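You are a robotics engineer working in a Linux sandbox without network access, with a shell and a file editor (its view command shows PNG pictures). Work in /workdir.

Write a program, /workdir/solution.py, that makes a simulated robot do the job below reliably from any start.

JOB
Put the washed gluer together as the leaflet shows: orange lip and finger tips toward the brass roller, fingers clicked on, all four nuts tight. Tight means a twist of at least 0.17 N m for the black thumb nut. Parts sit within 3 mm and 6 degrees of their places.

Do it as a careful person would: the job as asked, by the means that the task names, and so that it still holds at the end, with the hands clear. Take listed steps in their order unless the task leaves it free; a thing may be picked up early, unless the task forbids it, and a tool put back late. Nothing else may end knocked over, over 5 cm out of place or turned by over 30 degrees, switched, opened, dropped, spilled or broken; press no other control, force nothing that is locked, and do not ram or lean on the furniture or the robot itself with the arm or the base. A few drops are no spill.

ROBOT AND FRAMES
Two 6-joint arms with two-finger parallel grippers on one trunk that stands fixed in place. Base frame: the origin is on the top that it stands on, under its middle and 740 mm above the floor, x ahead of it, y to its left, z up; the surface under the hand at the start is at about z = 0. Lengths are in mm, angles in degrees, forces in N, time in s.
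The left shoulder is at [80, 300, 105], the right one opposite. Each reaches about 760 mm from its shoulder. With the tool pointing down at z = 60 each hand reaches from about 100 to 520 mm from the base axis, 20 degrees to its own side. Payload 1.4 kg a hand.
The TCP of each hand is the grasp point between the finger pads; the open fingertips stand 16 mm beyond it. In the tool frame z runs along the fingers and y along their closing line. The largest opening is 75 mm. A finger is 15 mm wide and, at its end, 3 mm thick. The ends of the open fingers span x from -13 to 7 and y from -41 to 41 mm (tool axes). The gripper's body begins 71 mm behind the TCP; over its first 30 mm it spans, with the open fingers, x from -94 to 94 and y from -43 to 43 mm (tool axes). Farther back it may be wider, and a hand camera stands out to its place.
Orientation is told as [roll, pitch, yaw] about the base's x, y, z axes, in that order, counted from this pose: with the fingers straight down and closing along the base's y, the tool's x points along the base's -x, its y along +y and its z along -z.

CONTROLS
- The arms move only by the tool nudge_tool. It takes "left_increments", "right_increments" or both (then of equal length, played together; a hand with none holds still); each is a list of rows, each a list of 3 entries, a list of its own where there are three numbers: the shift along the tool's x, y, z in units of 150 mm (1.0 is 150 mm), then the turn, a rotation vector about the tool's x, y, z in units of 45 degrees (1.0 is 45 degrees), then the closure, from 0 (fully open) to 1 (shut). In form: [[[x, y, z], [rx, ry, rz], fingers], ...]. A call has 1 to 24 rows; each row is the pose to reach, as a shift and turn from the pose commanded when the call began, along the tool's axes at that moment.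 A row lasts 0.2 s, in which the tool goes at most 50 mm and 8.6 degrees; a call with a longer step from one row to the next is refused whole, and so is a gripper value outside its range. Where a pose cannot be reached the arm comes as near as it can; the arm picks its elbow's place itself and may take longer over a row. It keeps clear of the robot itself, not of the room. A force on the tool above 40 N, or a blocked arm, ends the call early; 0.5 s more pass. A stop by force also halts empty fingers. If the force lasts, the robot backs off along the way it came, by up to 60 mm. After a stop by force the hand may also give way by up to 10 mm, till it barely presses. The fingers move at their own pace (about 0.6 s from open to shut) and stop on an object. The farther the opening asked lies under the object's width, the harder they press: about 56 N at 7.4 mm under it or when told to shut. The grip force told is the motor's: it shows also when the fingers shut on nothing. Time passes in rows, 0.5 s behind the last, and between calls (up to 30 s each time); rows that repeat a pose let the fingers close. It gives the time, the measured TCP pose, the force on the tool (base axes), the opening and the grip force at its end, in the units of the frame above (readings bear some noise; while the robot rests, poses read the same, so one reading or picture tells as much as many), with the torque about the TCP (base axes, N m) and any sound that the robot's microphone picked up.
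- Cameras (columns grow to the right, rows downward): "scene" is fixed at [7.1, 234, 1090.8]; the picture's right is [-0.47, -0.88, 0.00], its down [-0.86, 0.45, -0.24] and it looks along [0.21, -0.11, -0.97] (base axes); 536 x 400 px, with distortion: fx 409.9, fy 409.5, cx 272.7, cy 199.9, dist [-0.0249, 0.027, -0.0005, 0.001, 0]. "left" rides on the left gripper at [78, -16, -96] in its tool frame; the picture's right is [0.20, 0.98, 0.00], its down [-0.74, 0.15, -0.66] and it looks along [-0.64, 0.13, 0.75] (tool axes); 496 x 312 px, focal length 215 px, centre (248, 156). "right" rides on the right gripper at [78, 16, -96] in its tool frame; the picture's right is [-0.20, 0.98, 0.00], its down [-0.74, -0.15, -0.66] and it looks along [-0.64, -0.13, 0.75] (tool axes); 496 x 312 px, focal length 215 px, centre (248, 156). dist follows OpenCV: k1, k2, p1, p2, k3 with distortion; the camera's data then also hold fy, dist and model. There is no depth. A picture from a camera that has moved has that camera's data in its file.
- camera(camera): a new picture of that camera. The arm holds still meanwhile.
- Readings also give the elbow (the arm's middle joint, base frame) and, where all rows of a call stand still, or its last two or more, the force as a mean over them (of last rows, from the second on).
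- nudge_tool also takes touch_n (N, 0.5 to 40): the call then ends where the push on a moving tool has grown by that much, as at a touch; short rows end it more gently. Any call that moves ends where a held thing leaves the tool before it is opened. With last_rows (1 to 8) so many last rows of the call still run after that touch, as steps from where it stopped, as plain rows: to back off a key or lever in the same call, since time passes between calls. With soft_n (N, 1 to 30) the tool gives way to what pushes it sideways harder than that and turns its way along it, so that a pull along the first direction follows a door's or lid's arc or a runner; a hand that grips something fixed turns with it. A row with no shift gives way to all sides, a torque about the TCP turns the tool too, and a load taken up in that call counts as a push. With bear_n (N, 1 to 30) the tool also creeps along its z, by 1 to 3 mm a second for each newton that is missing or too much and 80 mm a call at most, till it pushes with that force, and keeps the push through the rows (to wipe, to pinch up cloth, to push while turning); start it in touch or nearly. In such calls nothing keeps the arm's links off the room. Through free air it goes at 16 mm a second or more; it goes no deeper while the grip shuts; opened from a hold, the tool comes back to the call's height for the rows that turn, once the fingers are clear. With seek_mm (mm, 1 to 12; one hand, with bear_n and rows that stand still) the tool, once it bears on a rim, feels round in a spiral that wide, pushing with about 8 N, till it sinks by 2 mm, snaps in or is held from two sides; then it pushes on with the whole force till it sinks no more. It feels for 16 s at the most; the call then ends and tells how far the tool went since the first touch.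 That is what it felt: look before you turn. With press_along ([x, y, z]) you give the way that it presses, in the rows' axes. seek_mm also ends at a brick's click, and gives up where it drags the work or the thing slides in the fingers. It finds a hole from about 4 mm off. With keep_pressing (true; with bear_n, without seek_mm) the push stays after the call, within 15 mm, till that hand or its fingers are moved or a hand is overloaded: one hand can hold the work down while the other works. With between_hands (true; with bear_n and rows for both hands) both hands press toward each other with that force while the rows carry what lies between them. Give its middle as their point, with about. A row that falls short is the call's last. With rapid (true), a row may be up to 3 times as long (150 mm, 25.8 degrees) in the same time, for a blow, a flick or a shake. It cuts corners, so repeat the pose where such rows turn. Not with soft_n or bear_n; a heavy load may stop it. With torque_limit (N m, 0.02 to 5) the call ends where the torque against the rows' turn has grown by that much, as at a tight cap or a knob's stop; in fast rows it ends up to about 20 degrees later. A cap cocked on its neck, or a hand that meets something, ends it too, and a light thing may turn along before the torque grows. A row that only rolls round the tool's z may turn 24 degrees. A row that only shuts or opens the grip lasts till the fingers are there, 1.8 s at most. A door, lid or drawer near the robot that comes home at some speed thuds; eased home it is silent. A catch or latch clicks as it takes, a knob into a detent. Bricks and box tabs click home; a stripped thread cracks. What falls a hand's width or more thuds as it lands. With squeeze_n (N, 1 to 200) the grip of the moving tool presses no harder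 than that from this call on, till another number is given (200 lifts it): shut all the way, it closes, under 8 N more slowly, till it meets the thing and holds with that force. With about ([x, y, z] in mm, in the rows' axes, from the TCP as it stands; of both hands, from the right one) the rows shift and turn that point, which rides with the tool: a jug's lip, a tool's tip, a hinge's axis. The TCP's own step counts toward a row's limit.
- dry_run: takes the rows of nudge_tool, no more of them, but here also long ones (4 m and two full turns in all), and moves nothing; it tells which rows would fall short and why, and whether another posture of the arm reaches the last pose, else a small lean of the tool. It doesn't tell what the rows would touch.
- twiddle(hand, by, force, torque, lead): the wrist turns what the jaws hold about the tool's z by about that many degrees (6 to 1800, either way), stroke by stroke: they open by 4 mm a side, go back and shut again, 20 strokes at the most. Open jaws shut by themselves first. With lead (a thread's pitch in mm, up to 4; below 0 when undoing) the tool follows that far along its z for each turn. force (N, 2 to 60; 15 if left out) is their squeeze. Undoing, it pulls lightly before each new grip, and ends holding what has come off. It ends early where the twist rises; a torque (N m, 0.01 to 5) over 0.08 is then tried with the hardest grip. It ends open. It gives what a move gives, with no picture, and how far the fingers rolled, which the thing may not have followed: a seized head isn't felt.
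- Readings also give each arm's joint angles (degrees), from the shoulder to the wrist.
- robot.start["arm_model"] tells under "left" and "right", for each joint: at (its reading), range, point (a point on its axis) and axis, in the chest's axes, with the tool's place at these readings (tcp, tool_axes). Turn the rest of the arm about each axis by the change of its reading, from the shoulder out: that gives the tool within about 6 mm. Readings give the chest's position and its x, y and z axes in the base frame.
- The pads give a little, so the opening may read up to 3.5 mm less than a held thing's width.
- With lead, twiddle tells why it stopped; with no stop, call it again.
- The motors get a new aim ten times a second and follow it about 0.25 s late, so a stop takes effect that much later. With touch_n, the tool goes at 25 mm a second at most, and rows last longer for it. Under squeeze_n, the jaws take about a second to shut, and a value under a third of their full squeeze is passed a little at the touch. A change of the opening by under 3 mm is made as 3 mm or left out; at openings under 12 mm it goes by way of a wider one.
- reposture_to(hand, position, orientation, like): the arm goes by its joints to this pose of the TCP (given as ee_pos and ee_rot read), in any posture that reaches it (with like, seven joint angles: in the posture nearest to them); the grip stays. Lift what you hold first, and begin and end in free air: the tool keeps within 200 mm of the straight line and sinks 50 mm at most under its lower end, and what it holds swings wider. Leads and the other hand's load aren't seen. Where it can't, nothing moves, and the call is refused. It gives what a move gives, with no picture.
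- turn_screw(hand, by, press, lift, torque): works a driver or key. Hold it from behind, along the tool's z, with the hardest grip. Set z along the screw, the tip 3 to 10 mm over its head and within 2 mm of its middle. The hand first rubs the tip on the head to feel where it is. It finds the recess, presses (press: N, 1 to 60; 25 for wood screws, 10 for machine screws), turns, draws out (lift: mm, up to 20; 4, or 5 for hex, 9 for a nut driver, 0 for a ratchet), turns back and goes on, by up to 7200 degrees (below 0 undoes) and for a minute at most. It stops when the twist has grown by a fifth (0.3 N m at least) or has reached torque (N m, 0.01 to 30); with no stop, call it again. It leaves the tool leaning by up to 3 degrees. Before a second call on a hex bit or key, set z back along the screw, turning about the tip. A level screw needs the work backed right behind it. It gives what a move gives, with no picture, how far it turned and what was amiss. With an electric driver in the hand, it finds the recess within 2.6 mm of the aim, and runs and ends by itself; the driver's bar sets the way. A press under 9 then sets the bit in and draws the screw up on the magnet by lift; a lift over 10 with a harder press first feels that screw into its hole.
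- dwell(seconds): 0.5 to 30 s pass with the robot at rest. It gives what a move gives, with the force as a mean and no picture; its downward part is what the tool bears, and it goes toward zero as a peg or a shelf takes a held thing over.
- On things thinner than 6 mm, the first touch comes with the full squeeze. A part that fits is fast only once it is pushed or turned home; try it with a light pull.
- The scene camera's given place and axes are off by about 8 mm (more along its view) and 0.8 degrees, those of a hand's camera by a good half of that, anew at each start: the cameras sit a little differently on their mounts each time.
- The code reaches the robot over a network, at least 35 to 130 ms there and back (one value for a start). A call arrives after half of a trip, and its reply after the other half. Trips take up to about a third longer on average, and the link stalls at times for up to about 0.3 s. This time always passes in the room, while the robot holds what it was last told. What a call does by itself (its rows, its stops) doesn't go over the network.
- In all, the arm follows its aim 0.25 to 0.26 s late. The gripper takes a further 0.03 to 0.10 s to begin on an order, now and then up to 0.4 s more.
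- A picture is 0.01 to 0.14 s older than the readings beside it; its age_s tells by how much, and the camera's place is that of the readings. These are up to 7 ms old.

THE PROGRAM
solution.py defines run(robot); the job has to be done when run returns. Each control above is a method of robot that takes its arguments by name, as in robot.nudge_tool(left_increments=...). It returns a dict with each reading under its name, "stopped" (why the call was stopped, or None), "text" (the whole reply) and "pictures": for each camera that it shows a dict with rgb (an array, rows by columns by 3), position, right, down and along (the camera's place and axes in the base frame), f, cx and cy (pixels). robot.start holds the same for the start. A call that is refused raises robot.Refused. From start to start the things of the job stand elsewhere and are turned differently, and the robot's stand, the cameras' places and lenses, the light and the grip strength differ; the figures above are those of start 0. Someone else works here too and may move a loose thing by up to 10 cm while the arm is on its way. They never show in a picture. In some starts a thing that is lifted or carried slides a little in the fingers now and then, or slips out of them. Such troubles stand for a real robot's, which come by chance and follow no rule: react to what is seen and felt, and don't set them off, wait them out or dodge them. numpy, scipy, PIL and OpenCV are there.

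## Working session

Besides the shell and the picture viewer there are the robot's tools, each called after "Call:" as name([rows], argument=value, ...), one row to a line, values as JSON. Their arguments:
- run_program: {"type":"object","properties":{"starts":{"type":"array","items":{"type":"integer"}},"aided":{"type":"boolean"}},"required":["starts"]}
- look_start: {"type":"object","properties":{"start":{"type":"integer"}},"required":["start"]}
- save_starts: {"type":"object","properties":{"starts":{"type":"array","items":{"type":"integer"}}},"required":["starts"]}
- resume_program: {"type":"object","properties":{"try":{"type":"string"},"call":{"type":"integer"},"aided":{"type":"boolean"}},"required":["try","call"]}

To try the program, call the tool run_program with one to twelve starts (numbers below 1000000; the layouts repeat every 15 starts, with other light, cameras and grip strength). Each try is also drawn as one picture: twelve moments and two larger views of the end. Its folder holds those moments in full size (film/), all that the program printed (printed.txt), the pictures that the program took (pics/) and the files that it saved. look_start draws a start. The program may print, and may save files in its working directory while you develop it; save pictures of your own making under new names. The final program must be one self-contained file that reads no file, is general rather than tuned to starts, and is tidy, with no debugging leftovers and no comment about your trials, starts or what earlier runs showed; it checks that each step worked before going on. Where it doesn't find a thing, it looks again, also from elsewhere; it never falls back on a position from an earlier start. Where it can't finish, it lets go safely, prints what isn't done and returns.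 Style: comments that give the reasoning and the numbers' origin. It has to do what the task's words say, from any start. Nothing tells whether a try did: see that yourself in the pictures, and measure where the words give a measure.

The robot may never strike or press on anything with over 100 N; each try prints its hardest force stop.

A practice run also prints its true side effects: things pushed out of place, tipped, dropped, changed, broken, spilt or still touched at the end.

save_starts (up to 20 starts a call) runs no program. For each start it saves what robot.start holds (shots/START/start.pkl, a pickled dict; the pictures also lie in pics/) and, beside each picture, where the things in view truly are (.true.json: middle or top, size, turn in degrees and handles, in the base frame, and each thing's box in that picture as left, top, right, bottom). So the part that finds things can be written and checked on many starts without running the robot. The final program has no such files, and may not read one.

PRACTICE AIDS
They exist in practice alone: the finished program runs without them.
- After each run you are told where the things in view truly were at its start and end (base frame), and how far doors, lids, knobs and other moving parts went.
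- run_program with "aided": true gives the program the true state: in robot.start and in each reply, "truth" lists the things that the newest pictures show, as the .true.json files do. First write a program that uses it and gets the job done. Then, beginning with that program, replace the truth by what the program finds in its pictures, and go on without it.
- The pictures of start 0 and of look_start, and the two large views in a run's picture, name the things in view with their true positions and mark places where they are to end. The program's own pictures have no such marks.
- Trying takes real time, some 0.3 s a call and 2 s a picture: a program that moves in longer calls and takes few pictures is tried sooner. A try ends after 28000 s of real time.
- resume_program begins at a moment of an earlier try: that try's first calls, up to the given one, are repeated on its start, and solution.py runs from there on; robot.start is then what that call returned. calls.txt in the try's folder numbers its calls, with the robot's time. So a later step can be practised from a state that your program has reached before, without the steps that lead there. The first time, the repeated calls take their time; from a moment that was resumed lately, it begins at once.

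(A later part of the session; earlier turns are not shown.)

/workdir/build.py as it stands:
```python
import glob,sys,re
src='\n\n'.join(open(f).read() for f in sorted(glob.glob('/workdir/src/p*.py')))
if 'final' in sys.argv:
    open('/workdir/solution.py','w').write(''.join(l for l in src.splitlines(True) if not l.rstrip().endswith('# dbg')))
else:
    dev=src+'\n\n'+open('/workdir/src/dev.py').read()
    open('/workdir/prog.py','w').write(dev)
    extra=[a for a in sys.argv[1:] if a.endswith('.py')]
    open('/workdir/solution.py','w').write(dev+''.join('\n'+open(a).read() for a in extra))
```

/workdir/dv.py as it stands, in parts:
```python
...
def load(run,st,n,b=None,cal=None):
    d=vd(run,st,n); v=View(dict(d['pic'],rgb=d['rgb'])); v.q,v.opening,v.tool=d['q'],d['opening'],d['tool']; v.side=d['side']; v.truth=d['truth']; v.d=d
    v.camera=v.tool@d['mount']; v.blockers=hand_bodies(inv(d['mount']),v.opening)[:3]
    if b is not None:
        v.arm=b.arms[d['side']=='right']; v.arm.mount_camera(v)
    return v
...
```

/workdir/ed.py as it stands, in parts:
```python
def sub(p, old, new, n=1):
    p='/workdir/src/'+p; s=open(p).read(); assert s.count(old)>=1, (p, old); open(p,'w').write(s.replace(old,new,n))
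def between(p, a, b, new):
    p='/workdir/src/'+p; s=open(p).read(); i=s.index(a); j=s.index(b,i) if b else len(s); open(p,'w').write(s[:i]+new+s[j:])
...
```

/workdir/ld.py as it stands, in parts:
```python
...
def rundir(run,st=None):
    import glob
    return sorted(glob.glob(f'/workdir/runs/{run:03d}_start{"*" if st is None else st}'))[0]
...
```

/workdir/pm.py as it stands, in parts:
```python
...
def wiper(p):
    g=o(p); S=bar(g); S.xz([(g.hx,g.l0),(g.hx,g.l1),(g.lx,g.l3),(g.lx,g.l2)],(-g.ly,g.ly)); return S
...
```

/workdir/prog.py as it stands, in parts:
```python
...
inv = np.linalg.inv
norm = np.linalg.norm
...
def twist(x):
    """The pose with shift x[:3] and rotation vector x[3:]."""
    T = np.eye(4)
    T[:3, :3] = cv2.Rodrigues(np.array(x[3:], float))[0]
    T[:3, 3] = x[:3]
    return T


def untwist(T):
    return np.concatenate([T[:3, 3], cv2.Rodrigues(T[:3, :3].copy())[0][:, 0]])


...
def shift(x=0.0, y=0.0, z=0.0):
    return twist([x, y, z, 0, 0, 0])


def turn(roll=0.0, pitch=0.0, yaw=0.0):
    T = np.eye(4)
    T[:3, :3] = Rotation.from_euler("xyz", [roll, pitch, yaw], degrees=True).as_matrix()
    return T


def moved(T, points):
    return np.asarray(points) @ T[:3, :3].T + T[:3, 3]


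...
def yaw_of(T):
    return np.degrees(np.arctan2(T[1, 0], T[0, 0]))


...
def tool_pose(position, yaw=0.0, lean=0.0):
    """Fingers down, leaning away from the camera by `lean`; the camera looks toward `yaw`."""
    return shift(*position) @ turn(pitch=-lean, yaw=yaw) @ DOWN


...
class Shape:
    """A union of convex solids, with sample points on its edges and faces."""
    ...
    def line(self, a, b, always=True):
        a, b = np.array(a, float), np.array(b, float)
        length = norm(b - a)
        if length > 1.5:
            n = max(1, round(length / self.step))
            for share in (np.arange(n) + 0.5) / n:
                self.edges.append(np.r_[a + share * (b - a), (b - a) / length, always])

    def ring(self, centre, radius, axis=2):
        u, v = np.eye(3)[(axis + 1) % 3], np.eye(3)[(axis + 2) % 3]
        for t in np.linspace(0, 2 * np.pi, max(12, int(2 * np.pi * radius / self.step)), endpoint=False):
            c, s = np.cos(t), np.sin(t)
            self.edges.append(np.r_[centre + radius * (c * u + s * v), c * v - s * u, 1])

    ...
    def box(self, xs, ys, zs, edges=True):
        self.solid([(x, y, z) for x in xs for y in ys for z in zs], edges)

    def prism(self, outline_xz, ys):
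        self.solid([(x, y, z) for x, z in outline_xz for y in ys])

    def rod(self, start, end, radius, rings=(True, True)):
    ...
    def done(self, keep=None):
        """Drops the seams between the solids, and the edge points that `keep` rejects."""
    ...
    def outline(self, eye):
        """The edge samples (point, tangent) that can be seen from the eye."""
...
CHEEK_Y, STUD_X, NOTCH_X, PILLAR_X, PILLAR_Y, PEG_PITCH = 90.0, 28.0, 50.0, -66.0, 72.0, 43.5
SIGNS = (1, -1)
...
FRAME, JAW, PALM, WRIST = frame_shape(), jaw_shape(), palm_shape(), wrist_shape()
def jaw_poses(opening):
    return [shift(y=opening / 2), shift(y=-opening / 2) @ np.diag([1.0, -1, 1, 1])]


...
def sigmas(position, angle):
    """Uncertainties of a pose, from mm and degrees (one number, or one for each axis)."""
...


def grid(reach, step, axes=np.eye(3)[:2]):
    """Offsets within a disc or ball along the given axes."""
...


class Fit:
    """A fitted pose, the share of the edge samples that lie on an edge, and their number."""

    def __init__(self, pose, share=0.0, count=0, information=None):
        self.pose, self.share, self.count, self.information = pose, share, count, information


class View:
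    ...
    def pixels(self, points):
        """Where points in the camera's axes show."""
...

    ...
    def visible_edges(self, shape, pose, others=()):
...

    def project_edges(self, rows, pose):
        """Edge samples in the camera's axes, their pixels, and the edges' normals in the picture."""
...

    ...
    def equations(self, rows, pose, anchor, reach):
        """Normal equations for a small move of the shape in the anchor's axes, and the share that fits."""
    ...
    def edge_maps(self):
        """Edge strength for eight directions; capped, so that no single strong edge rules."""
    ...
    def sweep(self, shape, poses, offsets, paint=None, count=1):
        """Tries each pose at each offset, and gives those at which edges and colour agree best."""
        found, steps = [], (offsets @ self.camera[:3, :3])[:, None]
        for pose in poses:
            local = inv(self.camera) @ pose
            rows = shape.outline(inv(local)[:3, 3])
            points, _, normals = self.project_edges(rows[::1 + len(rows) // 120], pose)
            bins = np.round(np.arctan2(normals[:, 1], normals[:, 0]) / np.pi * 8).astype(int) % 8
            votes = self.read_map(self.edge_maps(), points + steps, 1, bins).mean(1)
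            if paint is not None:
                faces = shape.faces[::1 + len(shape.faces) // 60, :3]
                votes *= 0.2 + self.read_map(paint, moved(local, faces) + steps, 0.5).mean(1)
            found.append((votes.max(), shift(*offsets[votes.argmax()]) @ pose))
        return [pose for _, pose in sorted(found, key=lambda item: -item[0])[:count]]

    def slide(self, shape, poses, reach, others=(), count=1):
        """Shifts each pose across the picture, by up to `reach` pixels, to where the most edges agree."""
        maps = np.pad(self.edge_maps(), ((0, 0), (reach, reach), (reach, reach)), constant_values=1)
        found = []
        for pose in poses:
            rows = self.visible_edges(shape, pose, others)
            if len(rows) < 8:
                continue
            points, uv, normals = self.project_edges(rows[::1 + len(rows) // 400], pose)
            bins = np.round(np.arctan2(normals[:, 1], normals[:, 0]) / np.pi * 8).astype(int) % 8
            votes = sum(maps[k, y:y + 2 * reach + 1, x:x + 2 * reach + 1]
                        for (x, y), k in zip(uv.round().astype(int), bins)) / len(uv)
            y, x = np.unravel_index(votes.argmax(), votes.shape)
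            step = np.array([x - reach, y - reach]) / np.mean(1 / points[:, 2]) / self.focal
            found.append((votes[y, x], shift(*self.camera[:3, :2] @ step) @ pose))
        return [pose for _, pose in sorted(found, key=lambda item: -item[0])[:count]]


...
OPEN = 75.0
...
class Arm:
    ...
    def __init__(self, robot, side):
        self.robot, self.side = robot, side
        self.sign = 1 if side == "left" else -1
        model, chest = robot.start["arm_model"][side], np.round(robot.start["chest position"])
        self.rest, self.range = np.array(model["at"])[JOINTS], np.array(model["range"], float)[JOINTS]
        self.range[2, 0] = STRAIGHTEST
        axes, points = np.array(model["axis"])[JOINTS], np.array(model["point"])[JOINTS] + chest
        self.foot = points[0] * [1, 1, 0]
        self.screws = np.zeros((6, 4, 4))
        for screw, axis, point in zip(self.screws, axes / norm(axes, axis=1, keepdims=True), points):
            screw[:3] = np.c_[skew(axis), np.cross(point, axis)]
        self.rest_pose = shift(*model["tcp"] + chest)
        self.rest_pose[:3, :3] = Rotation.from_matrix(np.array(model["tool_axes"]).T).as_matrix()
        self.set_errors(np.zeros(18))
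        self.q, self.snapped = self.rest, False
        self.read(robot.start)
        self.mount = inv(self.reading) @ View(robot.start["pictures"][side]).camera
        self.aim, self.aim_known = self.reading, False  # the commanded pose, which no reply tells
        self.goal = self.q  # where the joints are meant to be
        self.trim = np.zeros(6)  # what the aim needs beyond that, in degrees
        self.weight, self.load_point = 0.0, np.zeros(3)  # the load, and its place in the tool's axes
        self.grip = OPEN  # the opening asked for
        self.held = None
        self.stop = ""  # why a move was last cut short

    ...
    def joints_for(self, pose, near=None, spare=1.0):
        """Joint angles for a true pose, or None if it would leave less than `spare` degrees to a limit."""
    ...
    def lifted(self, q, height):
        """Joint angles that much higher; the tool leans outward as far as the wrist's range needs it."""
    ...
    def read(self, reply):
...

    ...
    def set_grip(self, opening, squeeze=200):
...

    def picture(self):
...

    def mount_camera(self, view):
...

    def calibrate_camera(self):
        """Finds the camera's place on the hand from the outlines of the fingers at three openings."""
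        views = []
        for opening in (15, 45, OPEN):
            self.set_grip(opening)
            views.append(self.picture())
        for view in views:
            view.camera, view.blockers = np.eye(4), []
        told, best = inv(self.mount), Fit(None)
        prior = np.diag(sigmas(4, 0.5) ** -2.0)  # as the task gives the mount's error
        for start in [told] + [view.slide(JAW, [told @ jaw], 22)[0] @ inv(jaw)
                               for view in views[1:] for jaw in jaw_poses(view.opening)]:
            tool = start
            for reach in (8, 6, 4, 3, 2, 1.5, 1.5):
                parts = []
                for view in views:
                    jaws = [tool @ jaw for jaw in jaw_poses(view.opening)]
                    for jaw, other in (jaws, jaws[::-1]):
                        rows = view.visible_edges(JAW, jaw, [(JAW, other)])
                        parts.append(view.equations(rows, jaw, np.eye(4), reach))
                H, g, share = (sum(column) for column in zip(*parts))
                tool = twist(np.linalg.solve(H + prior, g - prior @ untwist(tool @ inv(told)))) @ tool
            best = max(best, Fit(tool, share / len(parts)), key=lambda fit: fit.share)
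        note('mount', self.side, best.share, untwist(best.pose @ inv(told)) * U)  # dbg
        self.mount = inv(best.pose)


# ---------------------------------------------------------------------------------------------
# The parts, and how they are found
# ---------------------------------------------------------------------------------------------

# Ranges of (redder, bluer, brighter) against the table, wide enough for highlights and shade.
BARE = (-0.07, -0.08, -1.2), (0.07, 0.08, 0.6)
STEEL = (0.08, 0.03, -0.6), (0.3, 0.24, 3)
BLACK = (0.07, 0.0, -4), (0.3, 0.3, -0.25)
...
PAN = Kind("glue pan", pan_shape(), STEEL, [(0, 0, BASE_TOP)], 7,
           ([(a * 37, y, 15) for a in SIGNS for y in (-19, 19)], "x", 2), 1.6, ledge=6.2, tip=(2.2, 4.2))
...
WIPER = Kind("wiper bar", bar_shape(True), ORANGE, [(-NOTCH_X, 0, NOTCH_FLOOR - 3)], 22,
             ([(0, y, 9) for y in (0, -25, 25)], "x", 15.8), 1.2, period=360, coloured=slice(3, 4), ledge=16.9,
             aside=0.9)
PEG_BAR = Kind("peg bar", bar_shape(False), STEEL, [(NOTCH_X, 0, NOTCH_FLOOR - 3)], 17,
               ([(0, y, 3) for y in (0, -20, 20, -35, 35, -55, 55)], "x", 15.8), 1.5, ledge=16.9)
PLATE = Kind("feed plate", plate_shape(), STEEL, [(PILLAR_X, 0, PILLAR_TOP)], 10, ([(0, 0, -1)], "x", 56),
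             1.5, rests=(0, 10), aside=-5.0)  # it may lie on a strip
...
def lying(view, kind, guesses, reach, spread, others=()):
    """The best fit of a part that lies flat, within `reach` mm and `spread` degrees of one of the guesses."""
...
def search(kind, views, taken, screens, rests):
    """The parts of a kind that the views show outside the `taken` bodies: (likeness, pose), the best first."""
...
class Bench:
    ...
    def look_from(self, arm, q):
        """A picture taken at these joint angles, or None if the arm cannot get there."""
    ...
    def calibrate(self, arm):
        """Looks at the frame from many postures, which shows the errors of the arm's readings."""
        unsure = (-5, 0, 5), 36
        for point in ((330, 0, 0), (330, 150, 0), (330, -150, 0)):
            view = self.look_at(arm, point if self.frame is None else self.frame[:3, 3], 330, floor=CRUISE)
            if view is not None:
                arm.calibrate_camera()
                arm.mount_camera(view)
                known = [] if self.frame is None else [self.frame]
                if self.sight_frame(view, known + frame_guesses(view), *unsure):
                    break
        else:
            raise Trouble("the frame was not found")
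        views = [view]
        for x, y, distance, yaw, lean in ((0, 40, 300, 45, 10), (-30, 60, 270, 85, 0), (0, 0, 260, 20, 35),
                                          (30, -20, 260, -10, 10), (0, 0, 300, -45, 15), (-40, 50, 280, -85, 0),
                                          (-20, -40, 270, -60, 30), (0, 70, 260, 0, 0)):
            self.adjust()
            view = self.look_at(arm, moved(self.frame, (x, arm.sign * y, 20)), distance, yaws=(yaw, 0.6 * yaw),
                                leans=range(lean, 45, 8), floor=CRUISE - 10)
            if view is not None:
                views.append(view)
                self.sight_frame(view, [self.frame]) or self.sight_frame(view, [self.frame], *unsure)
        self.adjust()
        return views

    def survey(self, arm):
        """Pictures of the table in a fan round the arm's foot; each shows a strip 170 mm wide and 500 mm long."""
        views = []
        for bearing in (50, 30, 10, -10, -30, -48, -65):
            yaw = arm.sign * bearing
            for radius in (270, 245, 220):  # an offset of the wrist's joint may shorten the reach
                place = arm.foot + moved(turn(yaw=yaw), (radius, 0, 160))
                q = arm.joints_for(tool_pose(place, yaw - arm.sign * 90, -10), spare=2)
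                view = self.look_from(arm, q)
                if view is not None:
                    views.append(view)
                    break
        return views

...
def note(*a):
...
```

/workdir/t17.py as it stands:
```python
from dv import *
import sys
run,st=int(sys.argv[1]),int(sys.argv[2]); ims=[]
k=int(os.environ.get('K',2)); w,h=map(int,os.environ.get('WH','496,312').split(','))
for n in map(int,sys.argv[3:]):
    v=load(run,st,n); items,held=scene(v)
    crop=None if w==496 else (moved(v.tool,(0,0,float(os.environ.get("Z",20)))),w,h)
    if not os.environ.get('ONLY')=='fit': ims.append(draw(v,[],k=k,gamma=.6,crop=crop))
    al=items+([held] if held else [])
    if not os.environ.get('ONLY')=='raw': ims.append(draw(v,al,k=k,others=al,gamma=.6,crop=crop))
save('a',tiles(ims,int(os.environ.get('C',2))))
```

View /workdir/v/a.png

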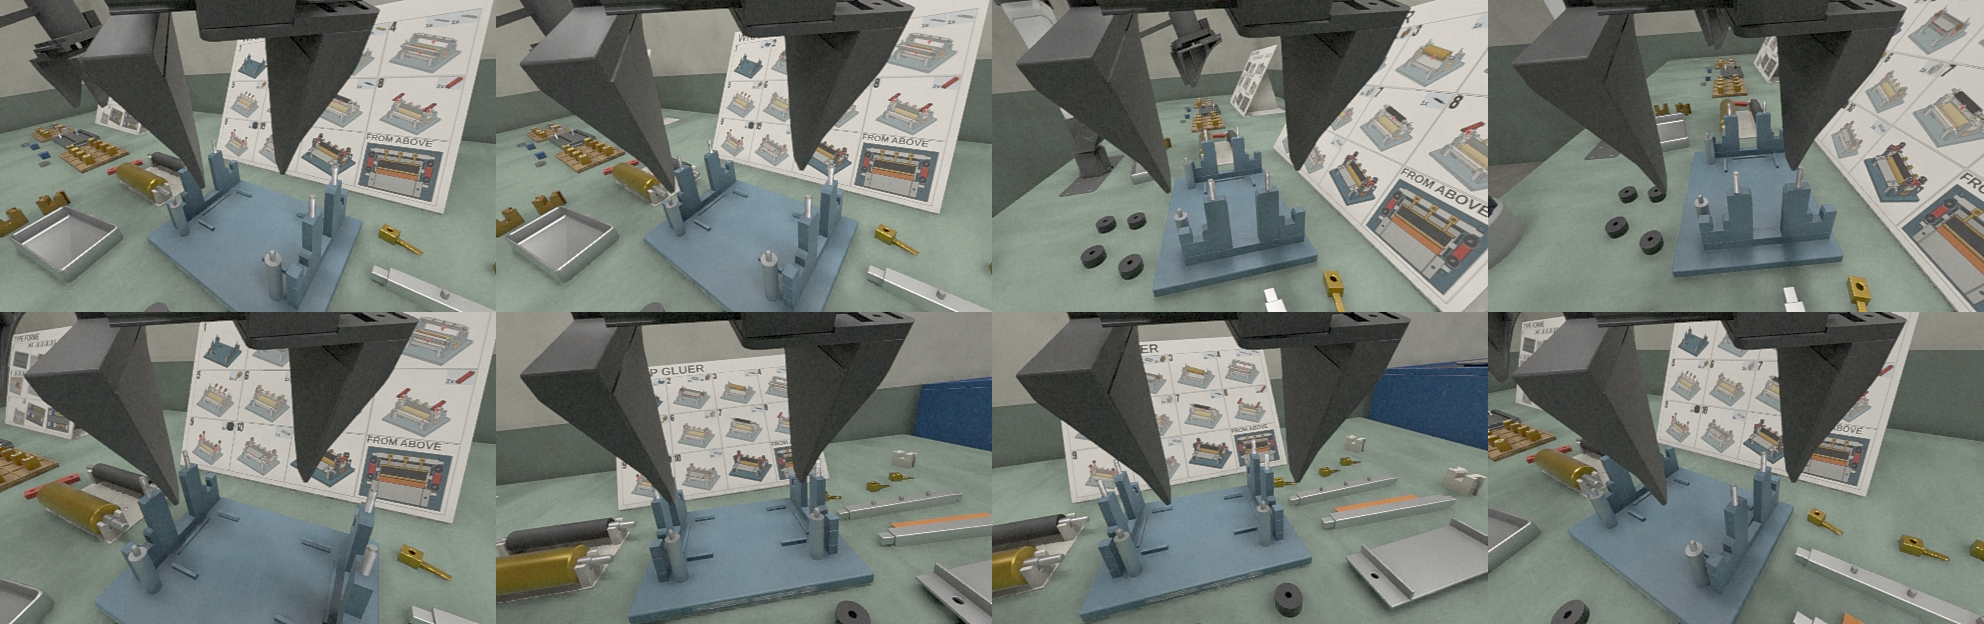

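```bash
cd /workdir && cp -r src src_v3 && export OMP_NUM_THREADS=1 OPENBLAS_NUM_THREADS=1; grep -n "paint\b\|\.faces\|read_map" src/p[1-9]*.py | cut -c1-120; sed -n '1,135p' src/p1_shapes.py
```

```text
src/p1_shapes.py:14:        self.faces = []  # rows of point, normal
src/p1_shapes.py:43:                self.faces.append(np.r_[weights @ corners[triangle], planes[i, :3]])
src/p1_shapes.py:67:        edges, faces = np.array(self.edges).reshape(-1, 7), np.array(self.faces)
src/p1_shapes.py:72:        self.faces = faces[self.distance(faces[:, :3] + 0.1 * faces[:, 3:]) > 0]
src/p1_shapes.py:73:        self.skin = np.vstack([edges[:, :3], self.faces[:, :3]])
src/p2_vision.py:161:    def read_map(self, values, points, outside, *layer):
src/p2_vision.py:167:    def sweep(self, shape, poses, offsets, paint=None, count=1):
src/p2_vision.py:175:            votes = self.read_map(self.edge_maps(), points + steps, 1, bins).mean(1)
src/p2_vision.py:176:            if paint is not None:
src/p2_vision.py:177:                faces = shape.faces[::1 + len(shape.faces) // 60, :3]
src/p2_vision.py:178:                votes *= 0.2 + self.read_map(paint, moved(local, faces) + steps, 0.5).mean(1)
src/p4_parts.py:145:        paint = painted(self.colour, kind.colour) * self.seen * (1 - self.footprint(taken))
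src/p4_parts.py:149:            inside = self.cover(paint, self.stencil(kind.patch, yaw))
src/p4_parts.py:150:            scores.append((inside - 0.25) * (1.2 + self.cover(self.bare - paint, ring)))
src/p4_parts.py:180:    paint = painted(view.colour, kind.colour)[mask]
src/p4_parts.py:181:    return fit.share * (min(1.0, 0.3 + paint.mean()) if len(paint) else 1.0)
# ---------------------------------------------------------------------------------------------
# Shapes
# ---------------------------------------------------------------------------------------------

class Shape:
    """A union of convex solids, with sample points on its edges and faces."""

    def __init__(self, step):
        self.step = step  # spacing of the edge samples
        self.solids = []  # (planes, centre, radius)
        self.corners_by_solid = []
        self.rods = []  # cylinders, whose side edges depend on the viewpoint
        self.edges = []  # rows of point, tangent, flag for edges that count even on a flat face
        self.faces = []  # rows of point, normal

    def line(self, a, b, always=True):
        a, b = np.array(a, float), np.array(b, float)
        length = norm(b - a)
        if length > 1.5:
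            n = max(1, round(length / self.step))
            for share in (np.arange(n) + 0.5) / n:
                self.edges.append(np.r_[a + share * (b - a), (b - a) / length, always])

    def ring(self, centre, radius, axis=2):
        u, v = np.eye(3)[(axis + 1) % 3], np.eye(3)[(axis + 2) % 3]
        for t in np.linspace(0, 2 * np.pi, max(12, int(2 * np.pi * radius / self.step)), endpoint=False):
            c, s = np.cos(t), np.sin(t)
            self.edges.append(np.r_[centre + radius * (c * u + s * v), c * v - s * u, 1])

    def solid(self, corners, edges=True):
        corners = np.array(corners, float)
        self.corners_by_solid.append(corners)
        hull = ConvexHull(corners)
        planes = hull.equations
        centre = corners.mean(0)
        distinct = np.unique(planes.round(4), axis=0, return_index=True)[1]
        self.solids.append((planes[distinct], centre, norm(corners - centre, axis=1).max()))
        spread = np.random.default_rng(0)
        for i, triangle in enumerate(hull.simplices):
            a, b, c = corners[triangle]
            count = int(norm(np.cross(b - a, c - a)) / (4 * self.step ** 2) + spread.random())
            for weights in spread.dirichlet([1.5] * 3, count):
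                self.faces.append(np.r_[weights @ corners[triangle], planes[i, :3]])
            for j in hull.neighbors[i]:
                if edges and j > i and planes[i, :3] @ planes[j, :3] < 0.95:
                    self.line(*corners[np.intersect1d(triangle, hull.simplices[j])], always=False)

    def box(self, xs, ys, zs, edges=True):
        self.solid([(x, y, z) for x in xs for y in ys for z in zs], edges)

    def prism(self, outline_xz, ys):
        self.solid([(x, y, z) for x, z in outline_xz for y in ys])

    def rod(self, start, end, radius, rings=(True, True)):
        start, end = np.array(start, float), np.array(end, float)
        axis = int(np.argmax(abs(end - start)))
        t = np.arange(16) * np.pi / 8
        rim = radius * np.roll(np.c_[0 * t, np.cos(t), np.sin(t)], axis, axis=1)
        self.solid(np.vstack([start + rim, end + rim]), edges=False)
        self.rods.append((start, end, radius))
        for centre, drawn in zip((start, end), rings):
            if drawn:
                self.ring(centre, radius, axis)

    def done(self, keep=None):
        """Drops the seams between the solids, and the edge points that `keep` rejects."""
        edges, faces = np.array(self.edges).reshape(-1, 7), np.array(self.faces)
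        self.corners = np.vstack(self.corners_by_solid)
        self.centre = (self.corners.min(0) + self.corners.max(0)) / 2
        self.half = self.corners.max(0) - self.centre
        self.radius = norm(self.corners - self.centre, axis=1).max()
        self.faces = faces[self.distance(faces[:, :3] + 0.1 * faces[:, 3:]) > 0]
        self.skin = np.vstack([edges[:, :3], self.faces[:, :3]])
        # Around a seam, half of a small circle lies inside the material.
        u = np.cross(edges[:, 3:6], [0.31, 0.57, 0.76])
        u /= norm(u, axis=1, keepdims=True)
        v = np.cross(edges[:, 3:6], u)
        inside = sum(self.distance(edges[:, :3] + 0.2 * (u * np.cos(t) + v * np.sin(t))) < 0
                     for t in (np.arange(24) + 0.37) * np.pi / 12)
        real = ((abs(inside - 12) > 1) | (edges[:, 6] > 0)) & (inside < 23)
        if keep:
            real &= keep(*edges[:, :3].T)
        self.edges = edges[real, :6]
        return self

    def distance(self, points, far=10.0):
        """A lower bound of the points' distance from the shape, negative inside, at most `far`."""
        result = np.full(len(points), far)
        close = np.flatnonzero((abs(points - self.centre) < self.half + far).all(1))
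        for planes, centre, radius in self.solids if len(close) else ():
            near = close[((points[close] - centre) ** 2).sum(1) < (radius + far) ** 2]
            if len(near):
                result[near] = np.minimum(result[near], (points[near] @ planes[:, :3].T + planes[:, 3]).max(1))
        return result

    def hides(self, eye, points, grow=-0.08):
        """Which points the shape, thickened by `grow`, hides from the eye."""
        rays = points - eye
        units = rays / norm(rays, axis=1, keepdims=True)
        hidden = np.zeros(len(points), bool)
        for planes, centre, radius in self.solids:
            to_centre = centre - eye
            near = to_centre @ to_centre - (units @ to_centre) ** 2 < (radius + 2 * abs(grow)) ** 2
            near &= ~hidden
            if near.any():
                rate = rays[near] @ planes[:, :3].T + 1e-12
                t = -(planes[:, :3] @ eye + planes[:, 3] - grow) / rate
                hidden[near] = np.where(rate < 0, t, 0).max(1) < np.where(rate > 0, t, 1).min(1).clip(max=1)
        return hidden

    def outline(self, eye):
        """The edge samples (point, tangent) that can be seen from the eye."""
        rows = [self.edges]
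        for start, end, radius in self.rods:
            length = norm(end - start)
            axis = (end - start) / length
            out = eye - start - (eye - start) @ axis * axis
            if norm(out) > 1.05 * radius:
                n = max(1, int(length / self.step))
                line = start + np.outer((np.arange(n) + 0.5) / n, end - start)
                c, out = radius / norm(out), out / norm(out)
                for side in (1, -1):
                    offset = radius * (c * out + side * np.sqrt(1 - c * c) * np.cross(axis, out))
                    rows.append(np.c_[line + offset, np.tile(axis, (n, 1))])
        rows = np.vstack(rows)
        return rows[~self.hides(eye, rows[:, :3])]


# The measures below were taken from close pictures of the kit. Every part has its origin at the
# middle of its underside (the rollers on their axis), and the frame's axes once it is in place:
# y along the rollers, x from the wiper bar toward the peg bar.
BASE_TOP, SILL, NOTCH_FLOOR, PILLAR_TOP, POST_TOP, STUD_TOP = 14.1, 25.8, 43.8, 62.9, 89.8, 109.9
CHEEK_Y, STUD_X, NOTCH_X, PILLAR_X, PILLAR_Y, PEG_PITCH = 90.0, 28.0, 50.0, -66.0, 72.0, 43.5
SIGNS = (1, -1)
```

```bash
cd /workdir && sed -n '135,255p' src/p1_shapes.py; cat ed.py; cat t16.py; cat t27.py | head -20
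```

```text
def frame_shape():
    s = Shape(3.0)
    s.box((-99, 74), (-113.8, 113.8), (0, BASE_TOP))
    for a in SIGNS:
        ys = (a * 85, a * 94.9)
        s.box((-67.9, 67.9), ys, (BASE_TOP, SILL))
        s.box((-29.8, 29.8), (a * 74.8, a * 78.6), (BASE_TOP, 17.7))  # ribs round the pan
        s.rod((PILLAR_X, a * PILLAR_Y, BASE_TOP), (PILLAR_X, a * PILLAR_Y, PILLAR_TOP), 7)
        s.rod((PILLAR_X, a * PILLAR_Y, PILLAR_TOP), (PILLAR_X, a * PILLAR_Y, 70), 2.8, (True, False))
        for b in SIGNS:
            s.box((b * 38.6, b * 42.4), (a * 40, a * 70), (BASE_TOP, 17.7))
            s.box((b * 37.9, b * 67.9), ys, (SILL, NOTCH_FLOOR))
            for outline in ([(15.1, SILL), (37.9, SILL), (37.9, POST_TOP), (17.5, POST_TOP), (15.1, 85.8)],
                            [(37.9, NOTCH_FLOOR), (44.6, NOTCH_FLOOR), (44.6, 54.4), (42.7, 57.7), (37.9, 57.7)],
                            [(67.9, NOTCH_FLOOR), (55.4, NOTCH_FLOOR), (55.4, 54.4), (57.3, 57.7), (67.9, 57.7)]):
                s.prism([(b * x, z) for x, z in outline], ys)
            s.rod((b * STUD_X, a * CHEEK_Y, POST_TOP), (b * STUD_X, a * CHEEK_Y, STUD_TOP), 2.85)
    return s.done(lambda x, y, z: z > 1)  # the foot's edge drowns in its shadow


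def bearing_shape(floor, height):
    s = Shape(1.5)
    s.box((-14.7, 14.7), (-9.5, 9.5), (0, floor))
    for a in SIGNS:
        s.prism([(a * 5.4, floor), (a * 14.7, floor), (a * 14.7, height), (a * 7.5, height),
                 (a * 5.4, height - 3.2)], (-9.5, 9.5))
        for b in SIGNS:
            s.box((a * 14.7, a * 19), (b * 5.4, b * 9.5), (0, height))
    return s.done()


def finger_shape():
    s = Shape(1.2)
    s.box((-8.9, 8.9), (-6.9, 6.9), (0, 13.7))
    s.prism([(-8.9, 0.5), (-8.9, 6.4), (-34, 3.2), (-34, 1.5)], (-3, 3))
    s.ring((0, 0, 13.7), 3.15)
    return s.done(lambda x, y, z: (x > -9) | (z > 2.5))


def bar_shape(with_lip):
    s = Shape(2.0)
    s.box((-7.9, 7.9), (-84.2, 84.2), (0, 16))
    for a in SIGNS:
        s.box((-4.9, 4.9), (a * 84.2, a * 98), (3, 13))
    if with_lip:
        s.prism([(7.9, 4.2), (7.9, 8.2), (29.9, 5.4), (29.9, 4.2)], (-63.7, 63.7))
    else:
        for y in (-PEG_PITCH, 0, PEG_PITCH):
            s.rod((0, y, 16), (0, y, 22), 2.35)
    # The steel's sides mirror what lies round them, so only the upper edges show.
    return s.done(lambda x, y, z: (z > 12.9) | ((x > 8) & (z > 5)))


def cap_shape():
    s = Shape(1.5)
    s.box((-39, 39), (-8.9, 8.9), (0, 9.5))
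    for a in SIGNS:
        s.ring((a * STUD_X, 0, 9.5), 3.45)
    return s.done()


def nut_shape():
    s = Shape(1.2)
    s.rod((0, 0, 0), (0, 0, 12.8), 12.2)
    s.ring((0, 0, 12.8), 3.0)
    return s.done()


def plate_shape():
    s = Shape(2.0)
    s.box((-28, 28), (-82, 82), (0, 4))
    for a in SIGNS:
        s.box((-28, 28), (a * 61.3, a * 64.3), (4, 14))
        s.ring((0, a * PILLAR_Y, 4), 3.35)
    return s.done(lambda x, y, z: z > 3.9)


def pan_shape():
    s = Shape(2.5)
    s.box((-38, 38), (-74, 74), (0, 2), edges=False)
    for a in SIGNS:
        s.box((a * 36, a * 38), (-74, 74), (0, 24), edges=False)
        s.box((-38, 38), (a * 72, a * 74), (0, 24), edges=False)
        for inset in (-0.1, 2.1):  # the rim's two edges, short of the round corners
            s.line((a * (38 - inset), -67, 24.1), (a * (38 - inset), 67, 24.1))
            s.line((-31, a * (74 - inset), 24.1), (31, a * (74 - inset), 24.1))
    return s.done()


def roller_shape(radius, shoulder):
    s = Shape(2.0)
    s.rod((0, -65.8, 0), (0, 65.8, 0), radius)
    for a in SIGNS:
        s.rod((0, a * 65.8, 0), (0, a * 80, 0), shoulder)
        s.rod((0, a * 80, 0), (0, a * 100, 0), 5)
    return s.done()


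def cradle_shape():
    """The two forks in which a roller lies at the start, in the roller's axes."""
    s = Shape(3.0)
    for a in SIGNS:
        s.box((-16, 16), (a * 69, a * 80), (-25, 5))
    return s.done()


def leaflet_shape():
    """The leaflet's board, which leans back by 30 degrees from the middle of its foot."""
    s = Shape(12.0)
    s.prism([(0, 0), (190, 0), (165, 286)], (-214, 214))
    return s.done()


def jaw_shape():
    """One gripper finger in the tool's axes, with y counted from its pad."""
    s = Shape(1.5)
    sections = [[(x0, y0, z), (7, y0, z), (7, y1, z), (x0, y1, z)] for z, x0, y0, y1 in (
        (16, -3.8, 0, 2.5), (6, -13.6, 0.1, 4.6), (-8, -26.7, 0.85, 6.9), (-25, -42, 1.9, 13.6),
        (-45, -60, 3.1, 22.2), (-62, -85, 4, 29))]
def sub(p, old, new, n=1):
    p='/workdir/src/'+p; s=open(p).read(); assert s.count(old)>=1, (p, old); open(p,'w').write(s.replace(old,new,n))
def between(p, a, b, new):
    p='/workdir/src/'+p; s=open(p).read(); i=s.index(a); j=s.index(b,i) if b else len(s); open(p,'w').write(s[:i]+new+s[j:])
A,P,B,PL,H,N,J,V='p3_arm.py','p4_parts.py','p5_bench.py','p6_plans.py','p7_handling.py','p8_nuts.py','p9_job.py','p2_vision.py'
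"""kinematic mock: checks that every planned move has a free way"""
from dv import *
import sys
from t27 import cache
ORDER=PAN,BRONZE_BEARING,BRASS_ROLLER,WIPER,PEG_BAR,FINGER,NYLON_BEARING,BLACK_ROLLER,CAP,NUT,PLATE
def mock(b):
    b.robot_allows=lambda *a:True
    for a in b.arms:
        def send(aims,a=a): a.q=a.goal
        a.send=send; a.aim_known=True
        a.goal=a.q=a.joints_for(tool_pose(a.foot + [250, a.sign * 60, 185], a.sign * 14, 15))
def test(run,st):
    b=cache(run,st)
    for a in b.arms:
        e=a.errors.copy(); e[3]=np.radians(float(os.environ.get('OFF',0)) or np.degrees(e[3])); a.set_errors(e)
    mock(b); pl=Planner(b); out=f'{st} '; t0=time.time()
    def tr(a,pose,tag):
        nonlocal out
        q=a.needs(pose)
        try: b.travel(a,q)
        except Trouble as e:
            out+=f'!{tag}'; 
            if len(sys.argv)>2: print(tag,[len(b.column(a,e)) for e in (a.goal,q)],a.goal,q)
            a.goal=a.q=q
    for k in ORDER:
        out+=f'|{k.name.split()[0][:5]} '
        for seat in k.seats:
            for i in range(3):
                try: p=pl.next_move(k,seat)
                except Trouble as e: out+='FAIL '; break
                a=p.grip.arm; part=p.part
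                try: b.make_room(a)
                except Trouble: out+='!park'
                tr(a,raised(part.pose@p.grip.tool,HOVER),'to'); a.opening=k.width; a.held=part; part.in_hand=inv(p.grip.tool); part.pose=None
                tr(a,raised(p.target@p.grip.tool,k.entry+14 if p.seated else HOVER),'carry'); a.held=None; a.opening=k.width+6
                part.pose=p.target; part.fitted=p.seated; part.seat=inv(b.frame)@p.target if p.seated else None; out+=f"{a.side[0].upper()}{p.grip.lean}"+(' ' if p.seated else '>')
                if p.seated and k is NUT:
                    g,ys=pl.strokes(part); out+=f'({g.arm.side[0]}{g.lean}:{len(ys)*10-10}) '
                if p.seated and p.grip.tips[:2]!=(0,0) and k is not PAN: out+=f'{p.grip.tips[:2]} '
                if p.seated: break
    return out+f' {time.time()-t0:.0f}s'
if __name__=='__main__':
    from multiprocessing import Pool
    J=[(13,s) for s in (17,18,19,24,26,28,29)]+[(12,s) for s in (15,16,20,21,22,23,25,27)]
    for o in Pool(2).starmap(test,J[:int(sys.argv[1])]): print(o)
from dv import *
import sys
def cache(run,st):
    f=f'/tmp/stocked_{st}.pkl'
    if not os.path.exists(f):
        b=stocked(run,st); pickle.dump(b.bare,open(f,'wb'))
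        return b
    b=calibrated(run,st); L,P=pickle.load(open(ld.rundir(run,st)+'/found.pkl','rb'))
    if run==12:
        for a in b.arms:
            e=a.errors.copy(); e[14]+=2.1; a.set_errors(e)
    b.leaflet=[(LEAFLET,l) for l in L]; b.parts=[Part(KN[n],p) for n,p in P]; b.bare=pickle.load(open(f,'rb'))
    b.fixtures += [(CRADLE, part.pose) for part in b.parts if part.kind in (BRASS_ROLLER, BLACK_ROLLER)]
    return b
J=[(13,s) for s in (17,18,19,24,26,28,29)]+[(12,s) for s in (15,16,20,21,22,23,25,27)]
if __name__=='__main__':
  for run,st in J:
    if st not in (26,16,22,27,15,23): continue
    b=cache(run,st); k=PEG_BAR; part=[p for p in b.parts if p.kind is k][0]
    print(st,'frame',b.frame[:2,3],yaw_of(b.frame).round(1),'bar',part.pose[:2,3],yaw_of(part.pose).round())
```

```bash
cd /workdir && export OMP_NUM_THREADS=1 OPENBLAS_NUM_THREADS=1; python3 - <<'E'
from ed import *
between(V,'    def read_map','    def slide','''    def votes(self, shape, pose, offsets):
        """How well the edges agree, for each of these offsets of the pose."""
        local = inv(self.camera) @ pose
        rows = shape.outline(inv(local)[:3, 3])
        points, _, normals = self.project_edges(rows[::1 + len(rows) // 120], pose)
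        points = points + (offsets @ self.camera[:3, :3])[:, None]
        u, v = self.pixels(points.reshape(-1, 3)).round().astype(int).T.reshape((2,) + points.shape[:-1])
        inside = (u >= 0) & (v >= 0) & (u < self.size[0]) & (v < self.size[1])
        return np.where(inside, self.edge_maps()[direction_bins(normals), v * inside, u * inside], 1).mean(1)

    def sweep(self, shape, poses, offsets, count):
        """Tries each pose at each offset, and gives those at which the edges agree best."""
        found = []
        for pose in poses:
            votes = self.votes(shape, pose, offsets)
            found.append((votes.max(), shift(*offsets[votes.argmax()]) @ pose))
        return [pose for _, pose in sorted(found, key=lambda item: -item[0])[:count]]

''')
sub(V,'''            bins = np.round(np.arctan2(normals[:, 1], normals[:, 0]) / np.pi * 8).astype(int) % 8
''','')
sub(V,'zip(uv.round().astype(int), bins)','zip(uv.round().astype(int), direction_bins(normals))')
sub(V,'def slide(self, shape, poses, reach, others=(), count=1):','def slide(self, shape, poses, reach, count):')
sub(V,'rows = self.visible_edges(shape, pose, others)\n            if len(rows) < 8:\n                continue','rows = self.visible_edges(shape, pose)\n            if len(rows) < 8:\n                continue')
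sub(V,'class Fit:','''def direction_bins(normals):
    return np.round(np.arctan2(normals[:, 1], normals[:, 0]) / np.pi * 8).astype(int) % 8


class Fit:''')
between(A,'    def calibrate_camera',None,'''    def calibrate_camera(self):
        """Finds the camera's place on the hand from the outlines of the fingers at three openings."""
        views = []
        for opening in (15, 45, OPEN):
            self.set_grip(opening)
            views.append(self.picture())
        fit = fit_hand(views, inv(self.told_mount))
        note('mount', self.side, fit.share, untwist(fit.pose @ self.told_mount) * U)  # dbg
        self.mount = inv(fit.pose)
        return fit.share > 0.75  # a wrong place gives 0.65 at most, the right one 0.85 or more


def fit_hand(views, told):
    """The tool's pose in the camera's axes. It is up to 11 mm off the told one along each axis, but hardly turned."""
    for view in views:
        view.camera, view.blockers = np.eye(4), []
    offsets = grid(19, 1.0, np.eye(3))
    votes = sum(view.votes(JAW, told @ jaw, offsets) for view in views for jaw in jaw_poses(view.opening))
    prior, fits = np.diag(sigmas(4, 0.5) ** -2.0), []
    for _ in range(8):
        best = offsets[votes.argmax()]
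        votes[norm(offsets - best, axis=1) < 2.5] = 0
        tool = shift(*best) @ told
        for reach in (4, 3, 2, 2, 1.5, 1.5):
            parts = []
            for view in views:
                jaws = [tool @ jaw for jaw in jaw_poses(view.opening)]
                for jaw, other in (jaws, jaws[::-1]):
                    parts.append(view.equations(view.visible_edges(JAW, jaw, [(JAW, other)]), jaw, np.eye(4), reach))
            H, g, share = (sum(column) for column in zip(*parts))
            tool = twist(np.linalg.solve(H + prior, g - prior @ untwist(tool @ inv(told)))) @ tool
        fits.append(Fit(tool, share / len(parts)))
    return max(fits, key=lambda fit: fit.share)
''')
sub(A,'self.mount = inv(self.reading) @ View','self.mount = self.told_mount = inv(self.reading) @ View')
sub(B,'''            if view is not None:
                arm.calibrate_camera()
                arm.mount_camera(view)
''','''            if view is not None and arm.calibrate_camera():
                arm.mount_camera(view)
''')
between(B,'            for radius in (270, 245, 220)','        return views\n\n    def begin','''            q = arm.joints_for(tool_pose(arm.foot + moved(turn(yaw=yaw), (260, 0, 80)), yaw - arm.sign * 90, -10))
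            view = None if q is None else self.look_from(arm, arm.lifted(q, 80))
            views += [view] if view else []
''')
E
python3 build.py; grep -n "slide(" src/*.py | cut -c1-150; cat > t41.py <<'E'
from dv import *
import glob,re
def one(d):
    run,st=map(int,re.findall(r'\d+',d)); out=[]
    for m in re.finditer(r'p(\d+)\] mount (\w+) (\S+) \[(.*)\]',open(d+'/notes.txt').read()):
        last=int(m[1]); views=[load(run,st,n) for n in range(last-2,last+1)]; told=inv(views[0].d['mount']); t=time.time()
        f=fit_hand(views,told); x=untwist(f.pose@inv(told))*U; old=np.array(m[4].split(),float)
        out.append(f'{st}{m[2][0]} {m[3]}>{f.share:.2f} d{norm(x[:3]-old[:3]):.1f}')
    return ' '.join(out)
from multiprocessing import Pool
print('; '.join(Pool(2).map(one,sorted(glob.glob('runs/02[134]_*')))))
E
time python3 t41.py
cat > t42.py <<'E'
from dv import *
import re
def mk(tip,z1,z2,w):
    s = Shape(2.0)
    s.box((-w, w), (-84.2, 84.2), (0, 16))
    for a in SIGNS: s.box((-4.9, 4.9), (a * 84.2, a * 98), (3, 13))
    s.prism([(w, 4.2), (w, z1), (tip, z2), (tip, 4.2)], (-63.7, 63.7))
    return s.done(lambda x, y, z: (z > 12.9) | ((x > 8) & (z > 5)))
V=[]
for run,sts in ((23,range(37,42)),(24,(43,44,45,47,48,50))):
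  for st in sts:
    t=open(ld.rundir(run,st)+'/notes.txt').read(); g=re.search(r'== wiper.*?p(\d+)\]\s+at grasp',t,re.S); v=load(run,st,int(g[1]))
    V.append((v,[p for n,p,ih,f in v.d['world']['parts'] if n=='wiper bar'][0]))
for tip,z1,z2,w in ((29.9,8.2,5.4,7.9),(29.4,8.2,5.4,7.9),(29,8.2,5.4,7.9),(29,8.2,6.4,7.9),(29.4,8.2,6.4,7.9),(29.4,9,5.4,7.9),(29.4,8.2,5.4,7.7),(29,8.2,5.4,7.7)):
    WIPER.shape=mk(tip,z1,z2,w)
    F=[max([lying(v,WIPER,[shift(*p[:2,3],dz)@turn(yaw=yaw_of(p))],5,0) for dz in (-4,-2,0)],key=lambda f:f.share) for v,p in V]
    print(tip,z1,z2,w,'%.3f %.1f+-%.1f'%(np.mean([f.share for f in F]),np.mean([f.pose[2,3] for f in F]),np.std([f.pose[2,3] for f in F])))
E
python3 t42.py
```

```text
src/p2_vision.py:183:    def slide(self, shape, poses, reach, count):
src/p5_bench.py:152:            for pose in view.slide(FRAME, poses, reach, count=4):
30l 0.90>0.92 d0.1 30r 0.87>0.89 d0.1; 31l 0.89>0.89 d0.1 31r 0.89>0.89 d0.0; 32l 0.92>0.92 d0.0 32r 0.93>0.93 d0.2; 33l 0.86>0.87 d0.0 33r 0.93>0.93 d0.1; 34l 0.85>0.86 d0.1 34r 0.95>0.96 d0.1; 35l 0.93>0.93 d0.1 35r 0.52>0.96 d5.7; 36l 0.84>0.84 d0.0 36r 0.90>0.91 d0.0; 37l 0.90>0.90 d0.0 37r 0.93>0.93 d0.0; 38l 0.95>0.95 d0.1 38r 0.94>0.94 d0.1; 39l 0.95>0.95 d0.0 39r 0.91>0.91 d0.0; 40l 0.91>0.91 d0.0 40r 0.96>0.96 d0.0; 41l 0.85>0.85 d0.1 41r 0.92>0.92 d0.0; 42l 0.88>0.88 d0.0 42r 0.94>0.94 d0.0; 43l 0.88>0.88 d0.1 43r 0.96>0.96 d0.0; 44l 0.91>0.91 d0.2 44r 0.93>0.93 d0.0; 45l 0.90>0.90 d0.0 45r 0.94>0.95 d0.0; 46l 0.63>0.89 d4.0 46r 0.92>0.92 d0.0; 47l 0.88>0.89 d0.0 47r 0.94>0.94 d0.0; 48l 0.89>0.89 d0.2 48r 0.94>0.94 d0.0; 49l 0.49>0.92 d6.7 49r 0.96>0.96 d0.0; 50l 0.94>0.94 d0.0 50r 0.88>0.88 d0.1
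29.9 8.2 5.4 7.9 0.921 -3.1+-1.2
29.4 8.2 5.4 7.9 0.889 -1.5+-1.3
29 8.2 5.4 7.9 0.863 -0.5+-0.5
29 8.2 6.4 7.9 0.888 -1.4+-1.1
29.4 8.2 6.4 7.9 0.900 -2.8+-1.0
29.4 9 5.4 7.9 0.891 -1.7+-1.2
29.4 8.2 5.4 7.7 0.969 -0.9+-0.8
29 8.2 5.4 7.7 0.933 -0.6+-0.7
real	0m23.721s
user	0m35.776s
sys	0m3.945s
```

```bash
cd /workdir && export OMP_NUM_THREADS=1 OPENBLAS_NUM_THREADS=1; cat > t42.py <<'E'
from dv import *
import re
def bar(w,t=4.9,L=84.2,E=98):
    s = Shape(2.0)
    s.box((-w, w), (-L, L), (0, 16))
    for a in SIGNS: s.box((-t, t), (a * L, a * E), (3, 13))
    for y in (-PEG_PITCH, 0, PEG_PITCH): s.rod((0, y, 16), (0, y, 22), 2.35)
    return s.done(lambda x, y, z: (z > 12.9) | ((x > 8) & (z > 5)))
def plate(w,L=82,r0=61.3,r1=64.3,h=14):
    s = Shape(2.0)
    s.box((-w, w), (-L, L), (0, 4))
    for a in SIGNS:
        s.box((-w, w), (a * r0, a * r1), (4, h))
        s.ring((0, a * PILLAR_Y, 4), 3.35)
    return s.done(lambda x, y, z: z > 3.9)
def pan(w,L=74,h=24.1):
    s = Shape(2.5)
    s.box((-w, w), (-L, L), (0, 2), edges=False)
    for a in SIGNS:
        s.box((a * (w-2), a * w), (-L, L), (0, 24), edges=False)
        s.box((-w, w), (a * (L-2), a * L), (0, 24), edges=False)
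        for inset in (-0.1, 2.1):  # the rim's two edges, short of the round corners
            s.line((a * (w - inset), -67, h), (a * (w - inset), 67, h))
            s.line((-31, a * (L - inset), h), (31, a * (L - inset), h))
    return s.done()
def test(k,mk,opts):
  V=[]
  for run,sts in ((23,range(37,42)),(24,(43,44,45,47,48,50))):
    for st in sts:
      t=open(ld.rundir(run,st)+'/notes.txt').read(); g=re.search(r'== '+k.name+r'.*?p(\d+)\]\s+at grasp',t,re.S); v=load(run,st,int(g[1]))
      V.append((v,[p for n,p,ih,f in v.d['world']['parts'] if n==k.name][0]))
  for o in opts:
    k.shape=mk(*o); rest=lambda p:min(k.rests,key=lambda z:abs(z-p[2,3]))
    F=[max([lying(v,k,[shift(*p[:2,3],dz+rest(p))@turn(yaw=yaw_of(p))],5,0) for dz in (-4,-2,0)],key=lambda f:f.share) for v,p in V]
    z=[f.pose[2,3]-rest(p) for f,(v,p) in zip(F,V)]
    print(k.name,o,'%.3f %.1f+-%.1f'%(np.mean([f.share for f in F]),np.mean(z),np.std(z)))
test(PEG_BAR,bar,[(7.9,),(7.7,),(7.7,4.7),(7.6,4.7),(7.7,4.8,84,97.8)])
test(PLATE,plate,[(28,),(27.8,),(27.6,),(27.7,81.8),(27.7,81.8,61.3,64,14),(27.7,81.8,61.1,63.9,14),(27.7,81.8,61.1,63.9,13.8)])
test(PAN,pan,[(38,),(37.8,),(37.6,),(37.8,73.7),(37.6,73.6)])
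E
python3 t42.py
```

```text
peg bar (7.9,) 0.839 -1.2+-0.9
peg bar (7.7,) 0.890 -0.2+-0.3
peg bar (7.7, 4.7) 0.891 -0.2+-0.3
peg bar (7.6, 4.7) 0.886 -0.0+-0.4
peg bar (7.7, 4.8, 84, 97.8) 0.892 -0.2+-0.3
feed plate (28,) 0.932 -2.7+-0.7
feed plate (27.8,) 0.953 -2.2+-0.6
feed plate (27.6,) 0.948 -1.8+-0.6
feed plate (27.7, 81.8) 0.954 -2.0+-0.6
feed plate (27.7, 81.8, 61.3, 64, 14) 0.938 -2.0+-0.5
feed plate (27.7, 81.8, 61.1, 63.9, 14) 0.946 -1.9+-0.6
feed plate (27.7, 81.8, 61.1, 63.9, 13.8) 0.918 -1.9+-0.6
glue pan (38,) 0.904 -2.2+-1.1
glue pan (37.8,) 0.913 -1.9+-0.5
glue pan (37.6,) 0.906 -1.3+-0.5
glue pan (37.8, 73.7) 0.924 -1.9+-0.5
glue pan (37.6, 73.6) 0.916 -1.3+-0.5
```

```bash
cd /workdir && export OMP_NUM_THREADS=1 OPENBLAS_NUM_THREADS=1; cat > t43.py <<'E'
from dv import *
import re
from scipy.optimize import least_squares
def plate(w,L,r0,r1,h,t):
    s = Shape(2.0)
    s.box((-w, w), (-L, L), (0, t))
    for a in SIGNS:
        s.box((-w, w), (a * r0, a * r1), (t, h))
        s.ring((0, a * PILLAR_Y, t), 3.35)
    return s.done(lambda x, y, z: z > t-.1)
V=[]
for run,sts in ((23,range(37,42)),(24,(43,44,45,47,48,50))):
    for st in sts:
      t=open(ld.rundir(run,st)+'/notes.txt').read(); g=re.search(r'== feed.*?p(\d+)\]\s+at grasp',t,re.S)
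      v=load(run,st,int(g[1])); p=[p for n,p,ih,f in v.d['world']['parts'] if n=='feed plate'][0]
      V+=[(v,p),(load(run,st,int(g[1])-1),p)]
k=PLATE; rest=lambda p:min(k.rests,key=lambda z:abs(z-p[2,3]))
for o in [(27.7,81.8,61.3,64.3,14,4),(27.7,81.8,61.3,64.3,14,3.5),(27.7,81.8,61.3,64.3,14,3),(27.7,81.8,61.3,64.3,13,3),(27.7,81.8,61.3,64.3,13.5,3.5),(27.5,81.5,61,64,13.5,3.5),(27.7,81.8,61.3,64.3,14.4,4),(27.7,81.8,61.5,64.5,14,4)]:
    k.shape=plate(*o)
    F=[max([lying(v,k,[shift(*p[:2,3],dz+rest(p))@turn(yaw=yaw_of(p))],5,0) for dz in (-4,-2,0)],key=lambda f:f.share) for v,p in V]
    F=[v.fit(k.shape,f.pose,sigmas(4,.3),reaches=(1.5,1.5,1.5)) for f,(v,p) in zip(F,V)]
    z=np.array([f.pose[2,3]-rest(p) for f,(v,p) in zip(F,V)])
    print(o,'%.3f'%np.mean([f.share for f in F]),z[::2].mean().round(1),z[1::2].mean().round(1),z.std().round(1))
E
python3 t43.py; K=3 C=2 ONLY=raw WH=330,200 Z=30 python3 t17.py 24 44 $(grep -A3 "== feed" runs/024_start44/notes.txt | head -1 | sed 's/.* p\([0-9]*\)\].*/\1/' | awk '{print $1+2,$1+3}')
```

```text
(27.7, 81.8, 61.3, 64.3, 14, 4) 0.959 -2.0 -2.0 0.5
(27.7, 81.8, 61.3, 64.3, 14, 3.5) 0.969 -1.6 -1.6 0.5
(27.7, 81.8, 61.3, 64.3, 14, 3) 0.927 -1.3 -1.1 0.6
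(27.7, 81.8, 61.3, 64.3, 13, 3) 0.956 -1.0 -1.0 0.5
(27.7, 81.8, 61.3, 64.3, 13.5, 3.5) 0.945 -1.6 -1.5 0.5
(27.5, 81.5, 61, 64, 13.5, 3.5) 0.955 -0.8 -0.6 0.5
(27.7, 81.8, 61.3, 64.3, 14.4, 4) 0.970 -2.1 -2.1 0.5
(27.7, 81.8, 61.5, 64.5, 14, 4) 0.945 -2.0 -2.1 0.5
```

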